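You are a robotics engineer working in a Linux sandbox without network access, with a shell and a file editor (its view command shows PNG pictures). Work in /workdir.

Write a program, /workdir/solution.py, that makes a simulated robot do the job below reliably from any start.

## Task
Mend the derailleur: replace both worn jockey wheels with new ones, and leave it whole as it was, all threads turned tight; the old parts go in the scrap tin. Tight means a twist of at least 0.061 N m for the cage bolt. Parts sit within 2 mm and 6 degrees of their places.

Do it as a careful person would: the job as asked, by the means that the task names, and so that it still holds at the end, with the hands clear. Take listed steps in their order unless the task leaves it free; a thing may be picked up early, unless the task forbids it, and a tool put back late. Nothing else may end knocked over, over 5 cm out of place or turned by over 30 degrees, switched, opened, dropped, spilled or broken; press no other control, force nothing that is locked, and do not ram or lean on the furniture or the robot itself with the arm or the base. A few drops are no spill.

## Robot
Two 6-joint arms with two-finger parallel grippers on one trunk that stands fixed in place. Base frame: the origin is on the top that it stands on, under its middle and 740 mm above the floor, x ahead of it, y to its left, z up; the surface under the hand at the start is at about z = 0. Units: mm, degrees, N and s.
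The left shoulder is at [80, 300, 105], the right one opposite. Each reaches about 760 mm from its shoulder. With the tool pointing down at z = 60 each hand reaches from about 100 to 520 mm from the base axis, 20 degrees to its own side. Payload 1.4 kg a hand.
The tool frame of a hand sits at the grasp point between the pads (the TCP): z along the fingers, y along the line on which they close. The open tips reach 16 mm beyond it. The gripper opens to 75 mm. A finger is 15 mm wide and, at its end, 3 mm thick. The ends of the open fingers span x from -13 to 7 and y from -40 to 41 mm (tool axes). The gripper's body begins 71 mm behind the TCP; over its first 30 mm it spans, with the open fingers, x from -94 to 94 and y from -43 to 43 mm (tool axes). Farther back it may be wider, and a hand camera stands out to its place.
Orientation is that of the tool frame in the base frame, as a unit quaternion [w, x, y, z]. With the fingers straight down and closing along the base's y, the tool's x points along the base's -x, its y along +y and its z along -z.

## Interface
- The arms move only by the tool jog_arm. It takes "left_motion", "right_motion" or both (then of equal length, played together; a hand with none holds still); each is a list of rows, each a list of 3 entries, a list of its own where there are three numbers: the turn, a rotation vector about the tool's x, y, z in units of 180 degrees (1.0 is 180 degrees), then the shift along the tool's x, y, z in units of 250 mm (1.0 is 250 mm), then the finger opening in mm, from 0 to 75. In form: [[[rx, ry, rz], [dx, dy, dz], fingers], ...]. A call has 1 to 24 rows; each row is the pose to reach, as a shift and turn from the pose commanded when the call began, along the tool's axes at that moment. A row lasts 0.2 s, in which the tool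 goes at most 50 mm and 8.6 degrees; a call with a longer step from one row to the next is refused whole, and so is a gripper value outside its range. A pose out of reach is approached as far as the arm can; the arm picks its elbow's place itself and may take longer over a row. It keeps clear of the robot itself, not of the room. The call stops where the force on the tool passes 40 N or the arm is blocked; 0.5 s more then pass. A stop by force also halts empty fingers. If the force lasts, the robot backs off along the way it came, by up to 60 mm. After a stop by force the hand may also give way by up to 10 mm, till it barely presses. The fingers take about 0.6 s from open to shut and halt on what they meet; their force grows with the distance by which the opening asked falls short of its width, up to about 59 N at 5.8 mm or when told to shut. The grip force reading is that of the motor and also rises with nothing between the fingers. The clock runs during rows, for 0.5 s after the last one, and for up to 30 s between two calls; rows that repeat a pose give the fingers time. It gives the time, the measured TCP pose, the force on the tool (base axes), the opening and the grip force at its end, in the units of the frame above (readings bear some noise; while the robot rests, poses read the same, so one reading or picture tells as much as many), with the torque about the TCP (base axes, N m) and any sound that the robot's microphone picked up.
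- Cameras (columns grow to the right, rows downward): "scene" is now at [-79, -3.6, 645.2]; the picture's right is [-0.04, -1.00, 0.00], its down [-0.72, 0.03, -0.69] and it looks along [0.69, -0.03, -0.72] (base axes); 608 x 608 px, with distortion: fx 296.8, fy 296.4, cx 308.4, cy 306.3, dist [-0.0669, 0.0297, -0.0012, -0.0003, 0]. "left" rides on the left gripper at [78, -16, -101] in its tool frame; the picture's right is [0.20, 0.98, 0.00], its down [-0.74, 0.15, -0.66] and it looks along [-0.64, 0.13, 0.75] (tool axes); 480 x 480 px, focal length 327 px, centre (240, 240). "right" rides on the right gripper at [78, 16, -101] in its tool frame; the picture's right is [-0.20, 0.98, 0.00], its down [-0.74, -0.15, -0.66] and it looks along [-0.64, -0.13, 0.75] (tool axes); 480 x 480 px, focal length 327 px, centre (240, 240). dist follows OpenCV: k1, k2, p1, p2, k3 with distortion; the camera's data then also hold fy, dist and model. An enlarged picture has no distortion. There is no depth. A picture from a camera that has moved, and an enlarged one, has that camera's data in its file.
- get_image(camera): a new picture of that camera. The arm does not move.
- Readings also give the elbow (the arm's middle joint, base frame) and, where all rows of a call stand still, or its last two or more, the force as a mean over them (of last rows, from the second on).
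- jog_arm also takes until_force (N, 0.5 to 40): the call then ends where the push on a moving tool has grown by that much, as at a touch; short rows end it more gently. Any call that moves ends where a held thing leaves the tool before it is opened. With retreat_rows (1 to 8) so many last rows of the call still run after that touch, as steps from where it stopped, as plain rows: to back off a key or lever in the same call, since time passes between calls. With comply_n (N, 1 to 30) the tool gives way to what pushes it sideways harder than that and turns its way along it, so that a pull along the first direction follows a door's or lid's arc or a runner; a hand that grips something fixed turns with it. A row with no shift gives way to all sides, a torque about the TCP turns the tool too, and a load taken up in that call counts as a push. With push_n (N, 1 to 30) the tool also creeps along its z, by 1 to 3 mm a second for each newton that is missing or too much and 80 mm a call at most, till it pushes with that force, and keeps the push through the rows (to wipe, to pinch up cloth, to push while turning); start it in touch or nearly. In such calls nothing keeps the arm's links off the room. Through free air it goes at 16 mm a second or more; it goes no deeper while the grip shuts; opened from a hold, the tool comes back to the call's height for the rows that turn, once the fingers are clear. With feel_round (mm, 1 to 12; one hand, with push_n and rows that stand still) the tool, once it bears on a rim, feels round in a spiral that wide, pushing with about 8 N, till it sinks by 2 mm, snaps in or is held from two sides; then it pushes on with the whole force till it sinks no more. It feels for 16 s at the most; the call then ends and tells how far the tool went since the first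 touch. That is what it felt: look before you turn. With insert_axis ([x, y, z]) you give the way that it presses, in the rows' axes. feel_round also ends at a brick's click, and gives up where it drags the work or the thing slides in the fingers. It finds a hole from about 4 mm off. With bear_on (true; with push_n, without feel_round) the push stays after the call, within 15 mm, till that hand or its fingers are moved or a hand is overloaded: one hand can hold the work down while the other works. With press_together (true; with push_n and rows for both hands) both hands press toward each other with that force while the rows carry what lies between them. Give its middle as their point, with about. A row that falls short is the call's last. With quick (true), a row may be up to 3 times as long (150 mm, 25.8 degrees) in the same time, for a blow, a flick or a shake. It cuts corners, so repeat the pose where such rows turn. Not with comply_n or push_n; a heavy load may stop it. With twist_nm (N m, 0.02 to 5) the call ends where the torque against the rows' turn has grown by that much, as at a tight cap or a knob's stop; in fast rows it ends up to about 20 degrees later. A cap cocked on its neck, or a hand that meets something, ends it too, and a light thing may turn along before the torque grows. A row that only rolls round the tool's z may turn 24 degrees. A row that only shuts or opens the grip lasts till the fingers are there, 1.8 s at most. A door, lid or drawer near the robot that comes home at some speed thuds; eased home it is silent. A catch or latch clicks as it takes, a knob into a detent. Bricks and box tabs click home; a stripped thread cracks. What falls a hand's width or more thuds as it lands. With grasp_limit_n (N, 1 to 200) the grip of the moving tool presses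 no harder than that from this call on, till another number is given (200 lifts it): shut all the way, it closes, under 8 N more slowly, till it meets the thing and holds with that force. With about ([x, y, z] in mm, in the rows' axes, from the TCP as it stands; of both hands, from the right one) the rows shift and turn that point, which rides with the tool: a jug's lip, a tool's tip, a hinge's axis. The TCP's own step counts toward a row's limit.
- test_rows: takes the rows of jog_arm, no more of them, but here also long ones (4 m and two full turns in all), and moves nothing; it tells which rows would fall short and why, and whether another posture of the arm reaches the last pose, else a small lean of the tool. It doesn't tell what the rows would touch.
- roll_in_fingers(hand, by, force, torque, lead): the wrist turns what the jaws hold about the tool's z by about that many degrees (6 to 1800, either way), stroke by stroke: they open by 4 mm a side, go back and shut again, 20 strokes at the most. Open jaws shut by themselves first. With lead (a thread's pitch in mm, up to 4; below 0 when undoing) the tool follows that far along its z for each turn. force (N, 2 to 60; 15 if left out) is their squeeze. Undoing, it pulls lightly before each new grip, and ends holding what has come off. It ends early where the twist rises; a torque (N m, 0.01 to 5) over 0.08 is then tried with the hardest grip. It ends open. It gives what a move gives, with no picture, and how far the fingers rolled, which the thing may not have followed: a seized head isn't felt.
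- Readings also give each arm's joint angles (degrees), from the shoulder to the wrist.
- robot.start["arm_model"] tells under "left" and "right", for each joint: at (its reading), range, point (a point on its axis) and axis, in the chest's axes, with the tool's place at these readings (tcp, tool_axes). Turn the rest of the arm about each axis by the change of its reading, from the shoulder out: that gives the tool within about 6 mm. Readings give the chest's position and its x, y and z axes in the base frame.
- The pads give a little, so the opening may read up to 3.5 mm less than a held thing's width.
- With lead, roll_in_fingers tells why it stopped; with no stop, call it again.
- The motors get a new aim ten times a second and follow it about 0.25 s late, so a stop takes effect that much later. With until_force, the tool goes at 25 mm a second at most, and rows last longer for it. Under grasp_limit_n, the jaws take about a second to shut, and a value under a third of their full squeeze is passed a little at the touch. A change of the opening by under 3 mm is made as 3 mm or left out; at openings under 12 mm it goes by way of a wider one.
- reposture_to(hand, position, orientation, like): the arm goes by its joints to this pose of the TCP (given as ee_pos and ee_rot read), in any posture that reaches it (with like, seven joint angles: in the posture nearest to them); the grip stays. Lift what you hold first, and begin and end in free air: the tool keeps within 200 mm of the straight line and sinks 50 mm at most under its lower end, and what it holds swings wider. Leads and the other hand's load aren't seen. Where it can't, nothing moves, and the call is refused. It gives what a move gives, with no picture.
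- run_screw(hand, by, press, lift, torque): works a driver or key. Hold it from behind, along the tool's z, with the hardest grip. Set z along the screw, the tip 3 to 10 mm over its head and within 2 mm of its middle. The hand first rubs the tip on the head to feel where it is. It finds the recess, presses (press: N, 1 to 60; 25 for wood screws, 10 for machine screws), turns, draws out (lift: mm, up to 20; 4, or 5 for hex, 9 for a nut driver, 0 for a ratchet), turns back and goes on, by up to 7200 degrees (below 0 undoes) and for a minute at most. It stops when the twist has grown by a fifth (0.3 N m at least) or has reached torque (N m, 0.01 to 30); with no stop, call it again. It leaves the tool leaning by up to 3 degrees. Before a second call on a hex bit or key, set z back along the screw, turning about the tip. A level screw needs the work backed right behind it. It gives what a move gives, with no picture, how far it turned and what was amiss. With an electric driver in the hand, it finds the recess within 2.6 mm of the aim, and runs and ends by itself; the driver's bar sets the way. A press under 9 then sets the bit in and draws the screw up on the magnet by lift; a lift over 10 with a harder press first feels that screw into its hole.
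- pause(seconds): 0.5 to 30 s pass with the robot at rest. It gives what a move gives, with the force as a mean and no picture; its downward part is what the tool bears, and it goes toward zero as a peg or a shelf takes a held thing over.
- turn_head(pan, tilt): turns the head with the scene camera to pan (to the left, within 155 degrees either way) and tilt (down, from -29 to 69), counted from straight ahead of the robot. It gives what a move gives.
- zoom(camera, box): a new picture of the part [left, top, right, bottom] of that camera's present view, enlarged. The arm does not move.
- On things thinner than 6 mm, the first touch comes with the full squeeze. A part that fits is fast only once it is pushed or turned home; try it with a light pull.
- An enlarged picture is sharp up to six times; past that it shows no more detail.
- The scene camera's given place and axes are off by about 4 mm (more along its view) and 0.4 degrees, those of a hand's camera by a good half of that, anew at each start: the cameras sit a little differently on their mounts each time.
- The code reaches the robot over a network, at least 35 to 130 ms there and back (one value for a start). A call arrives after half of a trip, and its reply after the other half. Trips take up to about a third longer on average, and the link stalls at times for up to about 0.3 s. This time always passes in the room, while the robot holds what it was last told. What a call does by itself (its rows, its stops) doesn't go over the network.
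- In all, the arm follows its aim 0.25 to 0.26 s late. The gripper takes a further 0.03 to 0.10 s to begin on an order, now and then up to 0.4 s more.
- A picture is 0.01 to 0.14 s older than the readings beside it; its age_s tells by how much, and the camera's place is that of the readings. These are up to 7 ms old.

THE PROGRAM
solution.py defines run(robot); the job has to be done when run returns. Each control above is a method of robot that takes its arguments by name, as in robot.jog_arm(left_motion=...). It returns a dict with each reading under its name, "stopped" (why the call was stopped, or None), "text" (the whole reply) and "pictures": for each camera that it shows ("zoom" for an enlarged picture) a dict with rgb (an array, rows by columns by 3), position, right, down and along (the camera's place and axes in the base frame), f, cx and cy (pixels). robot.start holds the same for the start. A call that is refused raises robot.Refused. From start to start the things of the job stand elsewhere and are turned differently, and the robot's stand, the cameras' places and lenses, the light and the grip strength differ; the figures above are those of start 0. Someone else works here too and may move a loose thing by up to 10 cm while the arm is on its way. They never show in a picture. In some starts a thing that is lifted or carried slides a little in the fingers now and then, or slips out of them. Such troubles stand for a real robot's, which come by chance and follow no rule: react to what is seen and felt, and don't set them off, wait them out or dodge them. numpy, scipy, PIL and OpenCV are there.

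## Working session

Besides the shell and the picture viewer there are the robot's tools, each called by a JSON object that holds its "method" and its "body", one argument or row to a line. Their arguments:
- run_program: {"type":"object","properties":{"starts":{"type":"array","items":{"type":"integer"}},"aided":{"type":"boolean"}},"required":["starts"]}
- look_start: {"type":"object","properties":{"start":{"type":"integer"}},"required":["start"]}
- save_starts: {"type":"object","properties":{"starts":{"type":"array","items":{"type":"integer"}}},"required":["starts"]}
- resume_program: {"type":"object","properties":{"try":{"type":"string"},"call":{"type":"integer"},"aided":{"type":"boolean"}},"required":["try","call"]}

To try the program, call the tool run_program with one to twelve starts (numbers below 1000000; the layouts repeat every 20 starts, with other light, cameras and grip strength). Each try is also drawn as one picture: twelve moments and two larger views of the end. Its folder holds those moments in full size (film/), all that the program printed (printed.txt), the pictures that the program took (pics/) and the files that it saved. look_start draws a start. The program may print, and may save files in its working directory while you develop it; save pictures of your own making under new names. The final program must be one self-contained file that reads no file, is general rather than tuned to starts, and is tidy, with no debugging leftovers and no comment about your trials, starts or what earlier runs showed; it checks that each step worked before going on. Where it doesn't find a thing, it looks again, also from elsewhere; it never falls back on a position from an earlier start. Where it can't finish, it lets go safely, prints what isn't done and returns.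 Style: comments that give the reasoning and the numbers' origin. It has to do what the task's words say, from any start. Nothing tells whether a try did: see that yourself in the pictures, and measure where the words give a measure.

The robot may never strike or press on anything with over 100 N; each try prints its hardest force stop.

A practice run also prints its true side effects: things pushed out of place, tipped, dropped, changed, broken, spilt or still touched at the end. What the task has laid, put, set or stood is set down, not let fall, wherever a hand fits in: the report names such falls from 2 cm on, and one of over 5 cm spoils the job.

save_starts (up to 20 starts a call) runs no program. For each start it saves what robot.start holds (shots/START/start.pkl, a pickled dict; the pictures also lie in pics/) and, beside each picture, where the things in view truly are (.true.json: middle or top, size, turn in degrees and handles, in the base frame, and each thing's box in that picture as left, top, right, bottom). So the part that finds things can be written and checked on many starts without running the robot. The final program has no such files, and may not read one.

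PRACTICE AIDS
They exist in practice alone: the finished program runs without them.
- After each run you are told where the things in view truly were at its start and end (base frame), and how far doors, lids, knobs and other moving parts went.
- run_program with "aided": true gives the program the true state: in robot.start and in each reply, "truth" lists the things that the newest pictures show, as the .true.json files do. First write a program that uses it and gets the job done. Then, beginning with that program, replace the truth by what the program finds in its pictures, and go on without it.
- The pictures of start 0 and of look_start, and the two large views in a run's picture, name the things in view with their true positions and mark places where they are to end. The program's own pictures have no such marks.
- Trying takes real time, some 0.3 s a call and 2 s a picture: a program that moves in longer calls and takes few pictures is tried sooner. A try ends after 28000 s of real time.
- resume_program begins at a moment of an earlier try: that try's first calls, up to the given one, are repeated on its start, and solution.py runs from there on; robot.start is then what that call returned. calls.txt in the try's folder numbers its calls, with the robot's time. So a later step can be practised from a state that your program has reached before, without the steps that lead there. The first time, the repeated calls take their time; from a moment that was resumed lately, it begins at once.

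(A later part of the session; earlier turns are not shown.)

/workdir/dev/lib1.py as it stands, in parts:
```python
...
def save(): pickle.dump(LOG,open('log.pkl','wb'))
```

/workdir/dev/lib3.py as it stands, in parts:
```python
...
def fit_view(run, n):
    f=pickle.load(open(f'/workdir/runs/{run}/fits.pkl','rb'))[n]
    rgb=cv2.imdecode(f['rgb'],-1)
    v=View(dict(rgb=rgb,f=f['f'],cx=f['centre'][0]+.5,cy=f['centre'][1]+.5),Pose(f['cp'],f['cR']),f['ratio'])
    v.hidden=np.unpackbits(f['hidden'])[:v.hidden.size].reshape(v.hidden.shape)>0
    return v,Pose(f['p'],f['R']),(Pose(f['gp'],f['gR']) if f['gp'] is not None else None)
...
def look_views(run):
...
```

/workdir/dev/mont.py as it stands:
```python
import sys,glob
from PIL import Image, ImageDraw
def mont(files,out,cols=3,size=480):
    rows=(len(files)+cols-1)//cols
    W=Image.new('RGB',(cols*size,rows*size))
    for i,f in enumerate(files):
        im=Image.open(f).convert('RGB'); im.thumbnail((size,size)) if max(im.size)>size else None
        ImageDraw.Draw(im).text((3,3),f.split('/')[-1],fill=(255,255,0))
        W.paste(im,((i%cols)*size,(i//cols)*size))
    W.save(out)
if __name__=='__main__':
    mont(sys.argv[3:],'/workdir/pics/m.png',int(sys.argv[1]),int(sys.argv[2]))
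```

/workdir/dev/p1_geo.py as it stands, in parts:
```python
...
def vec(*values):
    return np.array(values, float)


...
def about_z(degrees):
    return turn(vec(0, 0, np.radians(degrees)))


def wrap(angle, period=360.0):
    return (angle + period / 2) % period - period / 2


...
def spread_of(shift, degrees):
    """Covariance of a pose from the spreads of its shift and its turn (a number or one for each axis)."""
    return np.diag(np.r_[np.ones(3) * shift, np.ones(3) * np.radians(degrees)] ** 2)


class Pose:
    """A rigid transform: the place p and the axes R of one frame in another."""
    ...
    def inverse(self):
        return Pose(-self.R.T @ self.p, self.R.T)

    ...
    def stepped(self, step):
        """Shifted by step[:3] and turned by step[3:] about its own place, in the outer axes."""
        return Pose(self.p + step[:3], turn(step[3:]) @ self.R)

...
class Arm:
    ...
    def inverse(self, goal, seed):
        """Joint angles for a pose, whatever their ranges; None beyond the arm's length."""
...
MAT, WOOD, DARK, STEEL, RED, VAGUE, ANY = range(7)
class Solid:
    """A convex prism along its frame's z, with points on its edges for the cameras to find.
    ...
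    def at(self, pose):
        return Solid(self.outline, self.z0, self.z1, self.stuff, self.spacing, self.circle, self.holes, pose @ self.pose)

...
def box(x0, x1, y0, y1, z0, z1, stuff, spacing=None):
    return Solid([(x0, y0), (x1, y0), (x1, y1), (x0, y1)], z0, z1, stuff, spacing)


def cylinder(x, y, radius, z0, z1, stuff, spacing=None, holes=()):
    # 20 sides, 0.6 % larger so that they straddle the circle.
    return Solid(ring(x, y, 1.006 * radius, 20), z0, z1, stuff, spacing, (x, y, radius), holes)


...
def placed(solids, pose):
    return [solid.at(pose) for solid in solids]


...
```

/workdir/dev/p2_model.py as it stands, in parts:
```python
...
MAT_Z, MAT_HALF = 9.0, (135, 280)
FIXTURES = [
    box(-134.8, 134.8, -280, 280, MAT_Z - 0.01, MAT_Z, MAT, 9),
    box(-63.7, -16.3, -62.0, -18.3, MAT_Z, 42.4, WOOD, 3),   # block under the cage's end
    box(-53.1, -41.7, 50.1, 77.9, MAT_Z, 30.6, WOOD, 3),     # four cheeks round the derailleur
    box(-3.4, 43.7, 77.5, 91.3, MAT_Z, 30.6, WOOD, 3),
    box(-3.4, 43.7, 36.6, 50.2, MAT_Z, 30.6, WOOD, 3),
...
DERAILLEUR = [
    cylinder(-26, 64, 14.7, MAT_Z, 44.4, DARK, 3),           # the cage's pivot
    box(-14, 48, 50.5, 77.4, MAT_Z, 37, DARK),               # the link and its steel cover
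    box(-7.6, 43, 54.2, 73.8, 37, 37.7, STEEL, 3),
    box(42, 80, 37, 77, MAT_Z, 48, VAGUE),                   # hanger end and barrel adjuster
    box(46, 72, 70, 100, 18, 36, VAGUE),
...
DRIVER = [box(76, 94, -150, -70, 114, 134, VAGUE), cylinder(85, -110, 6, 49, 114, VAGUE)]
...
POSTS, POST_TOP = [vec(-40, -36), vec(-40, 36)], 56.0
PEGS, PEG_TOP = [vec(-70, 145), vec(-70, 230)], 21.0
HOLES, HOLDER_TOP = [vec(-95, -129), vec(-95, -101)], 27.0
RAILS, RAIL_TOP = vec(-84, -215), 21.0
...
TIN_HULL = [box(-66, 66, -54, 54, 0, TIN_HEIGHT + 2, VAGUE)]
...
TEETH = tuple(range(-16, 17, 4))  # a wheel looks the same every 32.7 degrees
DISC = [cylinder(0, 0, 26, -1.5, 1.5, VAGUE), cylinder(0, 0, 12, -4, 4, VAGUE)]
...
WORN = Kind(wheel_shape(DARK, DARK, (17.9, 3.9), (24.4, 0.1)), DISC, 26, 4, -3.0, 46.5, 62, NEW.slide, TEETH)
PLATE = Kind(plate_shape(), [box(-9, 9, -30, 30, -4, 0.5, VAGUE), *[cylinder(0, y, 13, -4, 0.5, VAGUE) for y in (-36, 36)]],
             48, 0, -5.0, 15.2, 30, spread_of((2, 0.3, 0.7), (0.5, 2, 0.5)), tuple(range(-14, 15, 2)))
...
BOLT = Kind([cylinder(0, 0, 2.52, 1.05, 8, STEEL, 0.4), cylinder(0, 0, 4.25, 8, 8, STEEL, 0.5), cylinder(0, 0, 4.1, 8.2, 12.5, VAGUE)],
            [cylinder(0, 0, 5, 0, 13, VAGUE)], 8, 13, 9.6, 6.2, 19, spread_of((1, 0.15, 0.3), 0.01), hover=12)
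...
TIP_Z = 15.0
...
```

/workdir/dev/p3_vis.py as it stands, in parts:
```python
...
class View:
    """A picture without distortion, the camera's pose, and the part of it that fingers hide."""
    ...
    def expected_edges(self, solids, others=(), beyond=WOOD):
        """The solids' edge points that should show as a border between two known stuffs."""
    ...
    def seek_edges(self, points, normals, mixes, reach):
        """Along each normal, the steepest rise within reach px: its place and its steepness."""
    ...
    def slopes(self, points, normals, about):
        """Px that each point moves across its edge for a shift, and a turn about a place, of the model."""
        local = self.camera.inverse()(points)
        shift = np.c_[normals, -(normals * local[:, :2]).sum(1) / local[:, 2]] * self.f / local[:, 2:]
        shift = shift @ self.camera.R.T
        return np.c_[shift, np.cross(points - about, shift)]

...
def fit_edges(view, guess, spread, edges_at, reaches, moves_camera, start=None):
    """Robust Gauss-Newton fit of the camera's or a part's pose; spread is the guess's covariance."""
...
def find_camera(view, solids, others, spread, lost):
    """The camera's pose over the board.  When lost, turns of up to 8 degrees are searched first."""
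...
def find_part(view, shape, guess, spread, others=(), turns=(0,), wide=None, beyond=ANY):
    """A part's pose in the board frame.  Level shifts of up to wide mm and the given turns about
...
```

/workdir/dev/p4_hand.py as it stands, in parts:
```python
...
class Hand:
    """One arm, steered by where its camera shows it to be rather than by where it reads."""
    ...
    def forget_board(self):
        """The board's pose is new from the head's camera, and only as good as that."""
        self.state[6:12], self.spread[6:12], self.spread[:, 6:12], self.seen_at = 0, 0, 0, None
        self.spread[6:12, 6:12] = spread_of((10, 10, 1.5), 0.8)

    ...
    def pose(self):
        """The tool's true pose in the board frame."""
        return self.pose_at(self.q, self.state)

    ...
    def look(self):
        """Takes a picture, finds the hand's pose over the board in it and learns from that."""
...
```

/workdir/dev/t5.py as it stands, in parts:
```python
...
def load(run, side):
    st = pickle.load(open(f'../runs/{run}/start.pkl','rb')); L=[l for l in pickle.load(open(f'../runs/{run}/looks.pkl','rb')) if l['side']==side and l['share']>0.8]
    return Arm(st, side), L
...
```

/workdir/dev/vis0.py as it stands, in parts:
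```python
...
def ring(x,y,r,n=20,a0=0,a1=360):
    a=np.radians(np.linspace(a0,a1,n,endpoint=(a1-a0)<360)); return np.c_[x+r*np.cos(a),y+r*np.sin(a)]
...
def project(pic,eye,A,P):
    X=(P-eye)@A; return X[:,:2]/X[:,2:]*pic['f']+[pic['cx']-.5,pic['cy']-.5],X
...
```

View /workdir/pics/m.png

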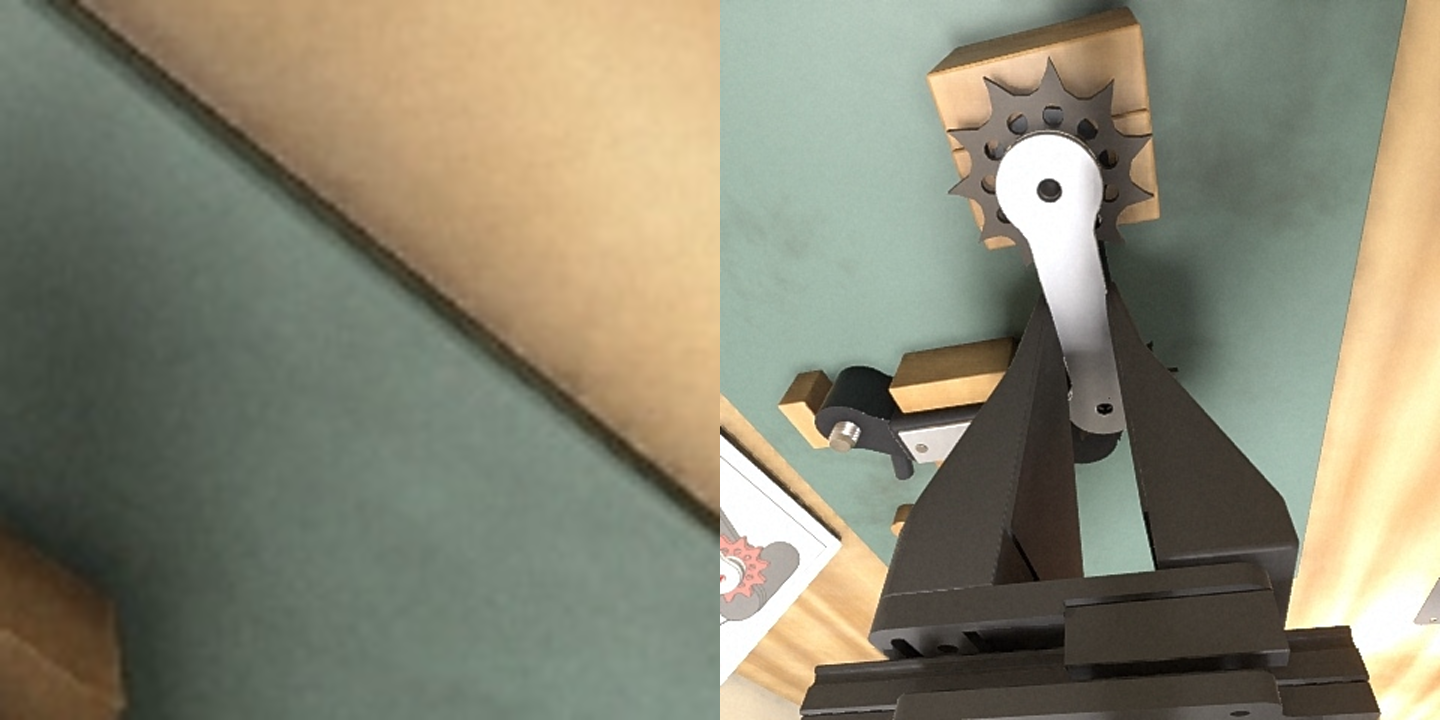

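```bash
cd /workdir/dev; cat lib2.py | head -20; cat > ba2.py <<'E'
from lib3 import *
import sys
np.set_printoptions(precision=2, suppress=True, linewidth=200)
mode=sys.argv[1]
if mode=='slab': FIXTURES[0]=box(-134.8,134.8,-280,280,0,MAT_Z,MAT,9)
solids=FIXTURES+DERAILLEUR
names=['mat','block','cheek1','cheek2','cheek3','cheek4','stand','holder','rail1','rail2','peg1','peg2','peg3','peg4','pivot','link','cover']
hull=[s for p in POSTS for s in placed(DISC,Pose((*p,50)))]+placed(PLATE.hull,Pose((-40,0,58)))+[s for p in PEGS for s in placed(DISC,Pose((*p,25)))]+placed(PLATE.hull,Pose((*RAILS,24)))+[s for p in HOLES for s in placed(BOLT.hull,Pose((*p,19)))]
data=[]
for r,tin in ((20,(45,-215)),(21,(45,-215)),(26,(45,-215)),(32,(45,-215)),(33,(-5,-127)),(38,(45,-215))):
    for k,v in enumerate(look_views('032_start%d'%r)):
        if k%2: continue
        others=DRIVER+hull+placed(TIN_HULL,Pose((*tin,9)))+placed([cylinder(0,0,28,-8,8,VAGUE)],Pose(v.tool(vec(0,0,12))))
        fit=find_camera(v,solids,others,spread_of(2,1),False)
        pts,nrm,mix=v.expected_edges(solids,others)
        if len(pts)<40: continue
        found,steep=v.seek_edges(pts,nrm,mix,4)
        ok=steep>0; pts,nrm,found,steep=pts[ok],nrm[ok],found[ok],steep[ok]
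        sid=np.argmin([np.abs((pts@s.normals.T-s.offsets).max(1))+(99 if s.spacing is None else 0) for s in solids],0)
        data.append(dict(run=r,k=k,side=v.l['side'],cam=v.camera,pts=pts,nrm=nrm,found=found,steep=steep,sid=sid,tool=v.tool))
pickle.dump([{k:((x.p,x.R) if isinstance(x,Pose) else x) for k,x in d.items()} for d in data],open('ba2_%s.pkl'%mode,'wb')); print(len(data))
E
time python3 ba2.py slab
```

```text
import pickle, glob, json, os
exec(open('/workdir/dev/p1_geo.py').read()); exec(open('/workdir/dev/p2_model.py').read()); exec(open('/workdir/dev/p3_vis.py').read())
np.set_printoptions(precision=2, suppress=True, linewidth=200)
def zoom_view(run, n, look):
    d=f'/workdir/runs/{run}'; l=pickle.load(open(d+'/looks.pkl','rb'))[look]
    j=json.load(open(f'{d}/pics/{n:03d}_zoom.json')); j['rgb']=cv2.imread(f'{d}/pics/{n:03d}_zoom.png')[...,::-1].copy()
    v=View(j,Pose(l['p'],l['R'])); v.tool=v.camera@Pose(l['mp'],l['mR']).inverse(); v.hide_fingers(v.tool,l['width']); return v
def rectify(v, c, z, half=28, s=14):
    g=(np.arange(2*half*s)+.5)/s-half; X,Y=np.meshgrid(g,g)
    P=np.stack([c[0]-Y,c[1]-X,np.full_like(X,z)],-1); u=v.project(P).astype(np.float32)
    return cv2.remap(v.rgb,u[...,0],u[...,1],cv2.INTER_CUBIC)
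353
real	0m52.576s
user	0m51.281s
sys	0m0.837s
```

```bash
cd /workdir/dev; cat > ba3.py <<'E'
from lib3 import *
import sys
FIXTURES[0]=box(-134.8,134.8,-280,280,0,MAT_Z,MAT,9)
solids=FIXTURES+DERAILLEUR
names=['mat','block','cheek1','cheek2','cheek3','cheek4','stand','holder','rail1','rail2','peg1','peg2','peg3','peg4','pivot','link','cover']
D=pickle.load(open('ba2_slab.pkl','rb'))
NP=6*len(names)
def design(d):
    "dpoint/dparam: (n,3,NP)"
    A=np.zeros((len(d['pts']),3,NP))
    for i,(p,k) in enumerate(zip(d['pts'],d['sid'])):
        s=solids[k]; b=6*k
        if s.circle:
            out=(p[:2]-s.circle[:2])/s.circle[2]; A[i,0,b]=1; A[i,1,b+1]=1; A[i,:2,b+2]=out
        else:
            lo,hi=s.outline.min(0),s.outline.max(0)
            for ax in (0,1):
                if abs(p[ax]-lo[ax])<.01: A[i,ax,b+2*ax]=1
                if abs(p[ax]-hi[ax])<.01: A[i,ax,b+2*ax+1]=1
        if abs(p[2]-s.z0)<.01: A[i,2,b+4]=1
        if abs(p[2]-s.z1)<.01: A[i,2,b+5]=1
    return A
for d in D:
    d['A']=design(d); d['v']=View.__new__(View); v=d['v']; v.camera=Pose(*d['cam']); v.f=327.4; v.centre=vec(239.5,239.5)
prior=np.full(NP,1/0.5**2); prior[4::6]=1e4; prior[5]=1e4; prior[4]=1/3.**2
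x=np.zeros(NP)
for it in range(12):
    H=np.diag(prior)*30; g=-prior*x*30; keep=[]
    for d in D:
        v=d['v']; P=d['pts']+d['A']@x
        m=((d['found']-v.project(P))*d['nrm']).sum(1); S=v.slopes(P,d['nrm'],v.camera.p)
        Jc=-S; Jp=np.einsum('ni,nip->np',S[:,:3],d['A']); w=np.clip(d['steep']/5,0,1)/(1+(m/(2.0 if it<6 else 1.0))**2)**2
        Hc=Jc.T@(Jc*w[:,None])+np.linalg.inv(spread_of(5,3)); Hcp=Jc.T@(Jp*w[:,None]); gc=Jc.T@(w*m)
        K=np.linalg.solve(Hc,Hcp); H+=Jp.T@(Jp*w[:,None])-Hcp.T@K; g+=Jp.T@(w*m)-K.T@gc; keep.append((Hc,K,gc)); d['m']=m
    dx=np.linalg.solve(H,g); x+=dx
    for d,(Hc,K,gc) in zip(D,keep): d['v'].camera=d['v'].camera.stepped(np.linalg.solve(Hc,gc)-K@dx)
    M=np.concatenate([d['m'] for d in D]); print(it,'median |miss| %.3f  within 1px %.3f'%(np.median(np.abs(M)),np.mean(np.abs(M)<1)))
for k,n in enumerate(names):
    s=solids[k]; c=sum((d['sid']==k).sum() for d in D); m=np.concatenate([d['m'][d['sid']==k] for d in D])
    base=np.r_[s.circle,0,s.z0,s.z1] if s.circle else np.r_[s.outline.min(0)[0],s.outline.max(0)[0],s.outline.min(0)[1],s.outline.max(0)[1],s.z0,s.z1]
    if c: print('%-7s'%n,c,'in %.2f'%np.mean(np.abs(m)<1),x[6*k:6*k+6],'->',base+x[6*k:6*k+6])
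sh=np.array([(d['v'].camera@(Pose(*d['cam']).inverse()@Pose(*d['tool'])))(vec(0,0,15))-Pose(*d['tool'])(vec(0,0,15)) for d in D]); print('tip shift mean',sh.mean(0),'sd',sh.std(0))
# residual radial pattern
for r in (20,21,26,32,33,38):
    a=b=0
    for d in D:
        if d['run']==r:
            rad=((d['found']-239.5)*d['nrm']).sum(1); r2=((d['found']-239.5)**2).sum(1)/327**2; ok=np.abs(d['m'])<1.5
            a+=(rad*r2*d['m'])[ok].sum(); b+=((rad*r2)**2)[ok].sum()
    print(r,'k1 ~',a/b)
E
python3 ba3.py
```

```text
0 median |miss| 0.363  within 1px 0.808
1 median |miss| 0.319  within 1px 0.852
2 median |miss| 0.322  within 1px 0.860
3 median |miss| 0.324  within 1px 0.863
4 median |miss| 0.325  within 1px 0.865
5 median |miss| 0.326  within 1px 0.865
6 median |miss| 0.326  within 1px 0.865
7 median |miss| 0.309  within 1px 0.858
8 median |miss| 0.302  within 1px 0.854
9 median |miss| 0.298  within 1px 0.853
10 median |miss| 0.296  within 1px 0.851
11 median |miss| 0.294  within 1px 0.850
mat     25447 in 0.79 [ 0.32 -0.53  0.11 -0.11 -2.82  0.  ] -> [-134.48  134.27 -279.89  279.89   -2.82    9.  ]
block   3235 in 0.83 [-0.12  0.26  0.14 -0.26  0.   -0.03] -> [-63.82 -16.04 -61.86 -18.56   9.    42.37]
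cheek1  1141 in 0.76 [-0.12 -0.08  0.04 -0.18  0.   -0.09] -> [-53.22 -41.78  50.14  77.72   9.    30.51]
cheek2  2937 in 0.91 [-0.03 -0.04  0.02 -0.02  0.   -0.17] -> [-3.43 43.66 77.52 91.28  9.   30.43]
cheek3  4397 in 0.86 [-0.   -0.02  0.04 -0.16  0.   -0.04] -> [-3.4  43.68 36.64 50.04  9.   30.56]
cheek4  744 in 0.79 [ 0.   -0.32  0.13  0.    0.   -0.36] -> [81.   92.28 37.93 65.7   9.   30.24]
stand   1951 in 0.83 [ 0.04  0.05 -0.03  0.08  0.   -0.02] -> [  69.54  100.85 -126.23  -94.42    9.     48.58]
holder  3610 in 0.88 [-0.13  0.22 -0.28 -0.06  0.   -0.25] -> [-101.93  -87.98 -141.08  -89.56    9.     26.55]
rail1   1101 in 0.78 [-0.65 -0.14 -0.26 -0.17  0.   -0.17] -> [-103.85  -65.14 -203.16 -195.97    9.     20.63]
rail2   638 in 0.69 [-0.4  -0.06 -0.16  0.    0.    0.01] -> [-103.6   -65.06 -234.86 -228.      9.     20.81]
peg1    678 in 0.90 [ 0.04 -0.15 -0.15  0.    0.   -0.06] -> [ 90.04 149.85   8.65   0.     9.    20.94]
peg2    349 in 0.87 [ 0.06 -0.05 -0.17  0.    0.   -0.03] -> [ 90.06 214.95   8.63   0.     9.    20.97]
pivot   1271 in 0.86 [-0.1  -0.06 -0.14  0.    0.    0.3 ] -> [-26.1   63.94  14.56   0.     9.    44.7 ]
cover   11828 in 0.98 [-0.02  0.   -0.27 -0.2  -0.   -0.68] -> [-7.62 43.   53.93 73.6  37.   37.02]
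tip shift mean [ 0.02 -0.1  -0.26] sd [0.26 0.23 0.43]
20 k1 ~ 2.5781209599815764e-05
21 k1 ~ 0.00012341514192971924
26 k1 ~ 4.553170864045697e-05
32 k1 ~ 0.000441806999496925
33 k1 ~ -7.985449842689325e-05
38 k1 ~ -6.801676232273943e-05
```

```bash
cd /workdir/dev; sed -i "s/^solids=FIXTURES+DERAILLEUR/SIDE=[box(-134.7,134.7,-279.9,279.9,-3,MAT_Z-0.3,VAGUE)] if mode=='vague' else []\nsolids=FIXTURES+DERAILLEUR/; s/others=DRIVER+hull/others=SIDE+DRIVER+hull/" ba2.py; time python3 ba2.py vague; sed -e 's/ba2_slab/ba2_vague/; /^FIXTURES\[0\]/d; s/prior\[4\]=1\/3.\*\*2/prior[4]=1e4/' ba3.py > ba4.py; python3 ba4.py | tail -24
```

```text
363
9 median |miss| 0.261  within 1px 0.866
10 median |miss| 0.258  within 1px 0.866
11 median |miss| 0.257  within 1px 0.865
mat     32198 in 0.83 [ 0.34 -0.58  0.22 -0.15  0.    0.  ] -> [-134.46  134.22 -279.78  279.85    8.99    9.  ]
block   3253 in 0.83 [-0.13  0.24  0.1  -0.28  0.    0.01] -> [-63.83 -16.06 -61.9  -18.58   9.    42.41]
cheek1  1174 in 0.80 [-0.15 -0.19  0.12 -0.2   0.   -0.07] -> [-53.25 -41.89  50.22  77.7    9.    30.53]
cheek2  2938 in 0.92 [-0.03 -0.04  0.01 -0.01  0.   -0.18] -> [-3.43 43.66 77.51 91.29  9.   30.42]
cheek3  4397 in 0.85 [ 0.   -0.02  0.02 -0.17  0.   -0.05] -> [-3.4  43.68 36.62 50.03  9.   30.55]
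cheek4  744 in 0.80 [ 0.   -0.33  0.14  0.    0.   -0.37] -> [81.   92.27 37.94 65.7   9.   30.23]
stand   1974 in 0.83 [ 0.08  0.01  0.01  0.1   0.   -0.01] -> [  69.58  100.81 -126.19  -94.4     9.     48.59]
holder  3595 in 0.88 [-0.13  0.24 -0.31 -0.1   0.   -0.17] -> [-101.93  -87.96 -141.11  -89.6     9.     26.63]
rail1   1097 in 0.75 [-0.5  -0.09 -0.28 -0.15  0.   -0.09] -> [-103.7   -65.09 -203.18 -195.95    9.     20.71]
rail2   646 in 0.70 [-0.36  0.03 -0.15  0.07  0.    0.09] -> [-103.56  -64.97 -234.85 -227.93    9.     20.89]
peg1    673 in 0.90 [ 0.06 -0.15 -0.16  0.    0.   -0.03] -> [ 90.06 149.85   8.64   0.     9.    20.97]
peg2    361 in 0.87 [ 0.08 -0.02 -0.2   0.    0.   -0.04] -> [ 90.08 214.98   8.6    0.     9.    20.96]
pivot   1261 in 0.87 [-0.1  -0.04 -0.14  0.    0.    0.28] -> [-26.1   63.96  14.56   0.     9.    44.68]
cover   11831 in 0.98 [-0.02  0.   -0.28 -0.2  -0.   -0.69] -> [-7.62 43.   53.92 73.6  37.   37.01]
tip shift mean [ 0.03 -0.11 -0.27] sd [0.39 0.37 0.79]
20 k1 ~ 0.00013788192814171528
21 k1 ~ 0.00011774929416421012
26 k1 ~ 4.302541779937869e-06
32 k1 ~ 0.00042902944538173853
33 k1 ~ -3.317246249143364e-05
38 k1 ~ 6.754421647134451e-05
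real	0m51.272s
user	0m50.290s
sys	0m0.894s
```

```bash
cd /workdir/dev; cat > t36.py <<'E'
from lib3 import *
import sys
mode=sys.argv[1]
def ba():
    FIXTURES[:]=[box(-134.45, 134.25, -279.8, 279.8, MAT_Z - 0.01, MAT_Z, MAT, 9),
    box(-63.8, -16.1, -61.9, -18.6, MAT_Z, 42.4, WOOD, 3), box(-53.2, -41.9, 50.2, 77.7, MAT_Z, 30.5, WOOD, 3), box(-3.4, 43.7, 77.5, 91.3, MAT_Z, 30.5, WOOD, 3),
    box(-3.4, 43.7, 36.6, 50.0, MAT_Z, 30.5, WOOD, 3), box(81.0, 92.3, 37.9, 65.7, MAT_Z, 30.5, WOOD, 3), box(69.6, 100.8, -126.2, -94.4, MAT_Z, 48.6, WOOD, 3),
    box(-101.9, -88.0, -141.1, -89.6, MAT_Z, 26.6, WOOD, 3), box(-103.6, -65.0, -203.2, -196.0, MAT_Z, 20.8, WOOD, 3), box(-103.6, -65.0, -234.9, -227.9, MAT_Z, 20.8, WOOD, 3),
    cylinder(90, 150, 8.6, MAT_Z, 21, WOOD, 3), cylinder(90, 215, 8.6, MAT_Z, 21, WOOD, 3), *FIXTURES[-2:]]
    DERAILLEUR[0]=cylinder(-26, 64, 14.6, MAT_Z, 44.6, DARK, 3); DERAILLEUR[1]=box(-14, 48, 50.5, 77.4, MAT_Z, 36.5, DARK); DERAILLEUR[2]=box(-7.6, 43, 53.9, 73.6, 36.5, 37.0, STEEL, 3)
SIDE=[]
if mode!='old': ba()
if mode=='slab': FIXTURES[0]=box(-134.45,134.25,-279.8,279.8,-2,MAT_Z,MAT,9)
if mode.startswith('vague'): SIDE=[box(-134.35,134.15,-279.7,279.7,-3,MAT_Z-0.3,VAGUE)]
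if mode=='vague2': FIXTURES[0]=box(-134.45, 134.25, -279.8, 279.8, MAT_Z, MAT_Z, MAT, 9)
hull=[s for p in POSTS for s in placed(DISC,Pose((*p,50)))]+placed(PLATE.hull,Pose((-40,0,58)))+[s for p in PEGS for s in placed(DISC,Pose((*p,25)))]+placed(PLATE.hull,Pose((*RAILS,24)))+[s for p in HOLES for s in placed(BOLT.hull,Pose((*p,19)))]
st=pickle.load(open('/workdir/shots/0/start.pkl','rb')); OUT=[]
def note_look(hand,view,fit,guess,chi):
    tip=hand.mount.inverse()(vec(0,0,TIP_Z)); OUT.append(np.r_[fit.pose(tip)-guess(tip),chi,fit.share,fit.agreeing,fit.pose(tip),CUR])
class R: start=st
class B:
    def landmarks(s): return FIXTURES+DERAILLEUR, SIDE+DRIVER+hull+placed(TIN_HULL,Pose((*tin,9)))+placed([cylinder(0,0,26,-4,4,VAGUE)],Pose(h.pose(vec(0,0,12))))*(h.width>40 and h.width<50)
for r,tin in ((20,(45,-215)),(21,(45,-215)),(26,(45,-215)),(32,(45,-215)),(33,(-5,-127)),(38,(45,-215))):
    b=B(); H={s:Hand(R,s,b) for s in ('left','right')}
    for x in H.values(): x.forget_board()
    for k,l in enumerate(pickle.load(open('/workdir/runs/032_start%d/looks.pkl'%r,'rb'))):
        h=H[l['side']]; b.board=Pose(l['bp'],l['bR']); h.q=l['q']; h.width=l['width']; h.mount=Pose(l['mp'],l['mR']); CUR=[r,k,h.seen_at is None]
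        h.picture=lambda: dict(rgb=cv2.imdecode(l['rgb'],-1),f=l['f'],cx=240,cy=240)
        h.look()
O=np.array(OUT); np.save('t36_%s.npy'%mode,O); O=O[O[:,-1]==0]
print(mode,len(O),'failed',(O[:,3]<0).sum(),'surprise rms',np.sqrt((O[:,:3]**2).mean(0)),'med',np.median(np.abs(O[:,:3]),0),'chi mean %.1f'%np.abs(O[:,3]).mean(),'>20:',(np.abs(O[:,3])>20).sum(),'share',np.percentile(O[:,4],[1,5,50]),'n',np.percentile(O[:,5],[1,5,50]))
m=(O[:,6]<-85)&(O[:,7]<-90)&(O[:,7]>-140); print('  at holder',m.sum(),'mean',O[m,:3].mean(0),'rms',np.sqrt((O[m,:3]**2).mean(0)),'share',np.percentile(O[m,4],[0,5,50]))
E
(python3 t36.py old; python3 t36.py slab) & (python3 t36.py vague; python3 t36.py vague2); wait
```

```text
Traceback (most recent call last):
  File "/workdir/dev/t36.py", line 29, in <module>
    h.look()
    ~~~~~~^^
  File "<string>", line 179, in look
NameError: name 'note_look' is not defined
Traceback (most recent call last):
  File "/workdir/dev/t36.py", line 29, in <module>
    h.look()
    ~~~~~~^^
  File "<string>", line 179, in look
NameError: name 'note_look' is not defined
Traceback (most recent call last):
  File "/workdir/dev/t36.py", line 29, in <module>
    h.look()
    ~~~~~~^^
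  File "<string>", line 179, in look
NameError: name 'note_look' is not defined
Traceback (most recent call last):
  File "/workdir/dev/t36.py", line 29, in <module>
    h.look()
    ~~~~~~^^
  File "<string>", line 179, in look
NameError: name 'note_look' is not defined
```

```bash
cd /workdir/dev; sed -i 's/^class R: start=st/import lib3; lib3.note_look=note_look\nclass R: start=st/' t36.py; (python3 t36.py old; python3 t36.py slab) & (python3 t36.py vague; python3 t36.py vague2); wait
```

```text
vague 728 failed 5 surprise rms [0.49 0.51 0.34] med [0.26 0.27 0.13] chi mean 2.0 >20: 1 share [0.65 0.72 0.84] n [ 28.  52. 167.]
  at holder 123 mean [ 0.06 -0.03 -0.06] rms [0.4  0.32 0.37] share [0.46 0.66 0.76]
old 728 failed 28 surprise rms [0.65 0.56 0.59] med [0.3  0.27 0.15] chi mean 3.6 >20: 22 share [0.48 0.57 0.8 ] n [ 26.    60.35 160.  ]
  at holder 123 mean [ 0.36 -0.12 -0.37] rms [0.85 0.38 0.94] share [0.39 0.47 0.6 ]
vague2 728 failed 12 surprise rms [0.49 0.5  0.33] med [0.27 0.27 0.13] chi mean 1.8 >20: 1 share [0.63 0.69 0.83] n [ 24.    35.35 136.  ]
  at holder 123 mean [ 0.06 -0.01 -0.07] rms [0.39 0.31 0.38] share [0.56 0.65 0.77]
slab 728 failed 13 surprise rms [0.49 0.51 0.34] med [0.27 0.27 0.13] chi mean 1.9 >20: 1 share [0.63 0.69 0.83] n [ 24.    40.35 141.  ]
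  at holder 123 mean [ 0.08 -0.01 -0.08] rms [0.38 0.3  0.4 ] share [0.61 0.66 0.79]
```

```bash
cd /workdir; python3 dev/mont.py 2 800 runs/032_start20/fit023.jpg runs/032_start20/fit024.jpg runs/032_start20/fit025.jpg runs/032_start20/fit026.jpg
```

```text
(no output)
```

View /workdir/pics/m.png

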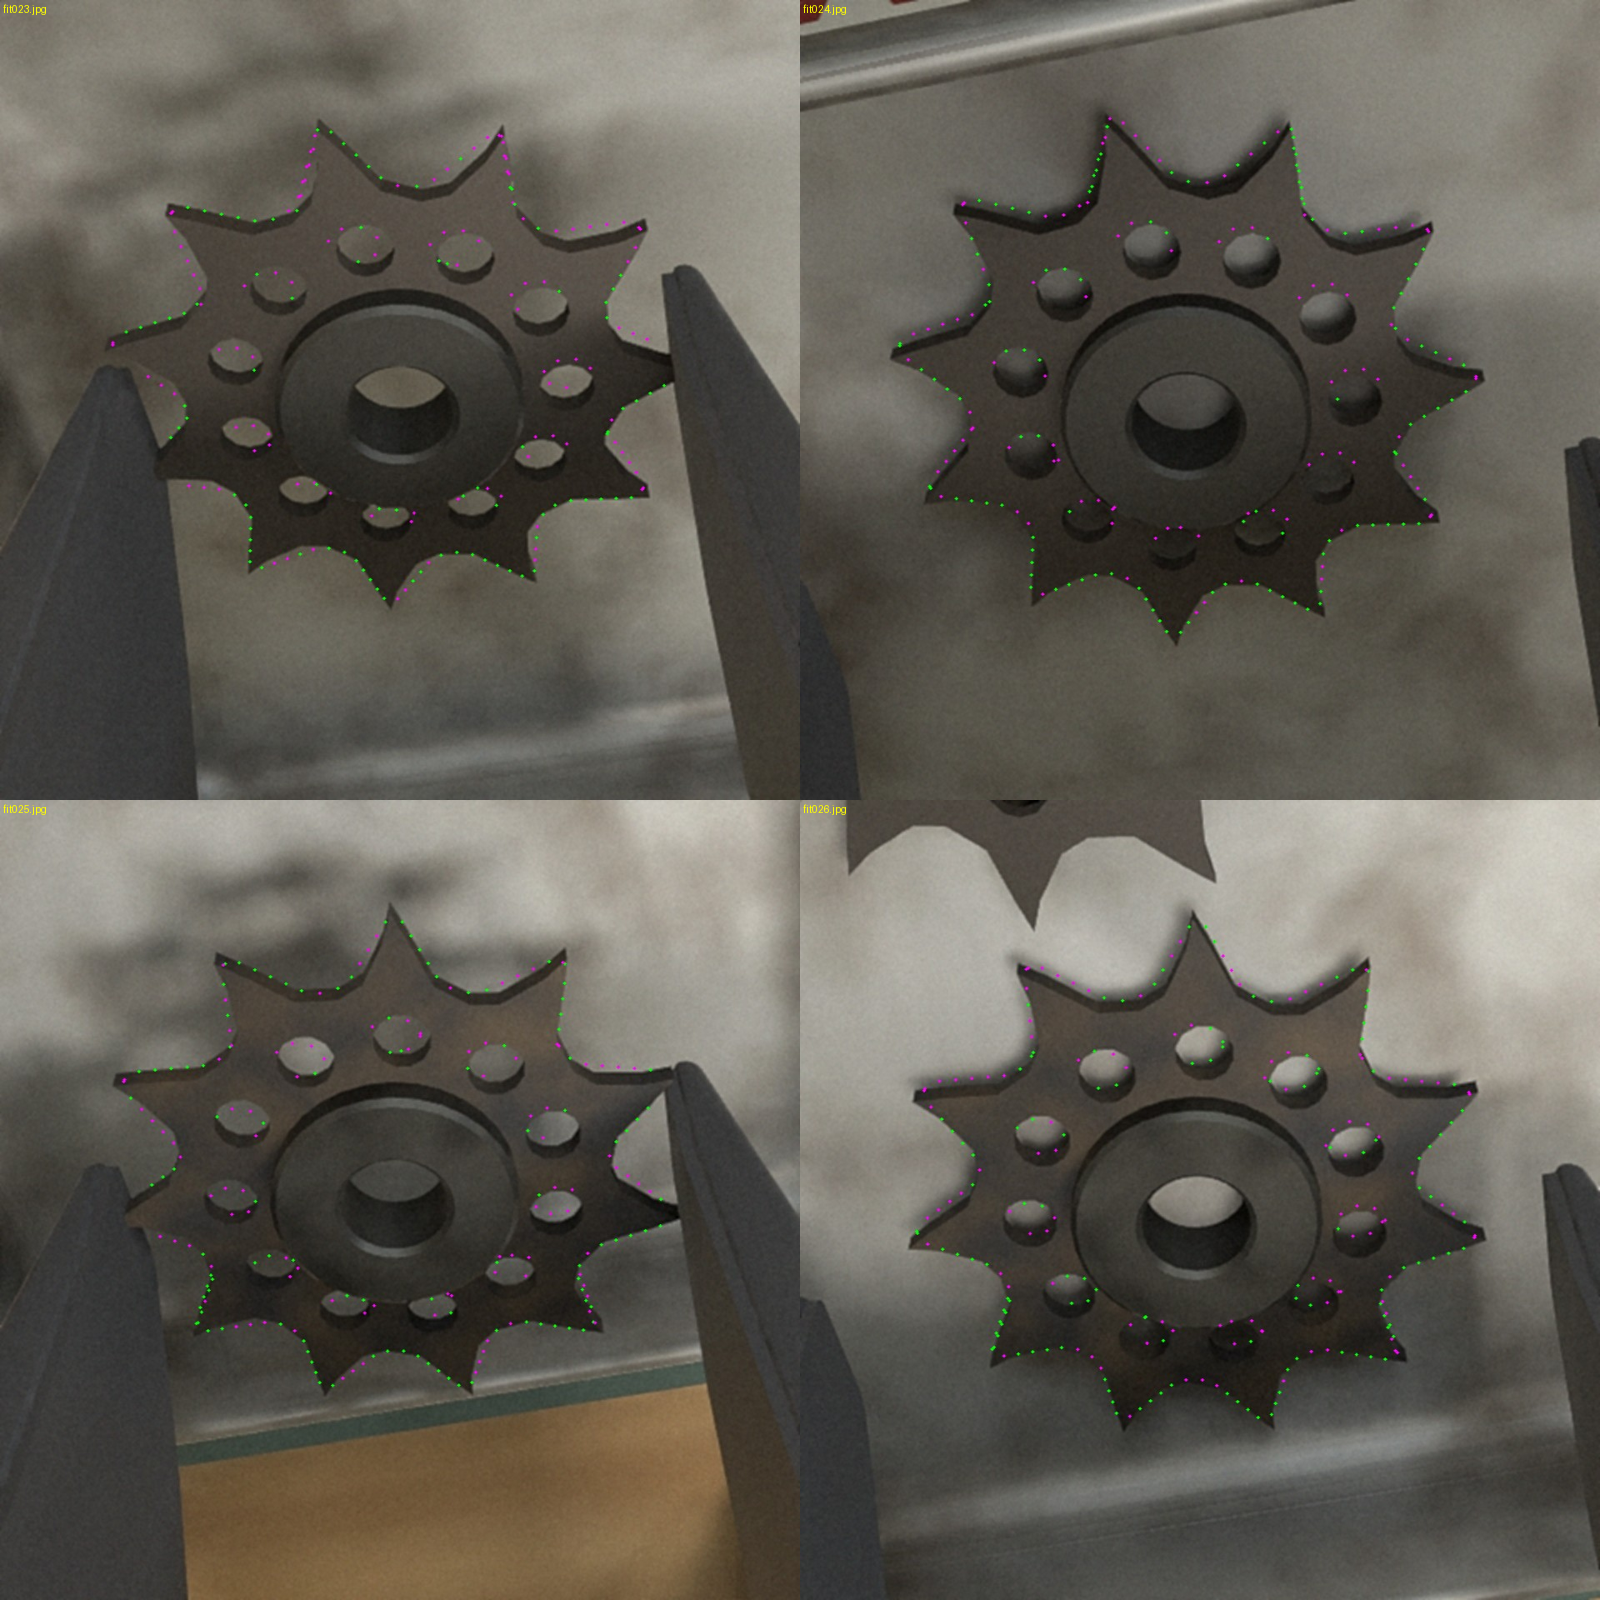

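```bash
cd /workdir/dev; cat > t37.py <<'E'
from lib3 import *
V=[]
for r in (20,21,26,32,33,38):
    F=pickle.load(open('/workdir/runs/032_start%d/fits.pkl'%r,'rb'))
    for n,f in enumerate(F):
        if 'worn' in f['name']:
            v,p,g=fit_view('032_start%d'%r,n)
            fit=find_part(v,WORN.shape,p,spread_of((2,2,1),(1,1,4)),(),TEETH,3); V.append((v,fit.pose,f['name'],p))
def shape(P):
    disc,rr,rw,tr,tw,th,hr,hR=P
    tooth=Solid([(rr,-rw),(tr,-tw),(tr,tw),(rr,rw)],-th,th,DARK,1.5)
    return [cylinder(0,0,disc,-th,th,DARK,1.5,[(x,y,hr) for x,y in ring(0,0,hR,11)]),cylinder(0,0,10.5,-4,3.7,DARK,1.5),*[tooth.at(Pose(R=about_z(k*360/11))) for k in range(11)]]
def score(P,show=False):
    sh=shape(P); out=[]
    for v,p,n,p0 in V[::1 if show else 2]:
        fit=fit_edges(v,p,spread_of((2,2,1),(1,1,4)),lambda q:v.expected_edges(placed(sh,q),(),ANY),(4,3),False); out.append(fit.share)
    if show: print(np.array(out))
    return np.mean(out)
P=vec(18.4,17.9,3.9,24.4,0.1,1.1,2.22,14.25); best=score(P,True); best=score(P)
for step in (0.3,0.3,0.15):
    for k in (2,0,3,6,7,5):
        for s in (-1,1):
            while True:
                Q=P.copy(); Q[k]+=s*step; sc=score(Q)
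                if sc>best+0.002: P,best=Q,sc
                else: break
    print(P,best,flush=True)
score(P,True)
print([(n[:4],round(wrap(p.yaw-p0.yaw,32.7),1)) for v,p,n,p0 in V])
E
time python3 t37.py
```

```text
[0.56 0.5  0.53 0.52 0.48 0.57 0.49 0.55 0.53 0.52 0.49 0.57 0.53 0.55 0.56 0.57 0.56 0.51 0.47 0.58 0.53 0.52 0.56 0.53]
[19.   17.9   3.6  24.4   0.1   1.1   1.92 14.25] 0.6790433987430261
[19.   17.9   3.6  24.4   0.1   1.1   1.92 14.25] 0.6790433987430261
[19.   17.9   3.75 24.4   0.1   1.1   1.92 14.25] 0.6851431780216132
[0.73 0.54 0.72 0.6  0.63 0.57 0.62 0.5  0.68 0.53 0.65 0.55 0.69 0.55 0.74 0.52 0.7  0.51 0.6  0.69 0.71 0.57 0.76 0.69]
[('held', -1.1), ('righ', 0.3), ('held', -0.5), ('left', 0.1), ('held', -3.0), ('righ', 0.6), ('held', -4.4), ('left', 0.3), ('held', -2.5), ('righ', 0.7), ('held', -6.7), ('left', 0.7), ('held', -0.7), ('righ', 0.3), ('held', -0.9), ('left', 0.0), ('held', -0.0), ('righ', 0.3), ('held', -0.1), ('left', -0.4), ('held', -3.7), ('righ', 0.2), ('held', -1.7), ('left', 0.2)]
real	0m32.890s
user	0m32.084s
sys	0m0.381s
```

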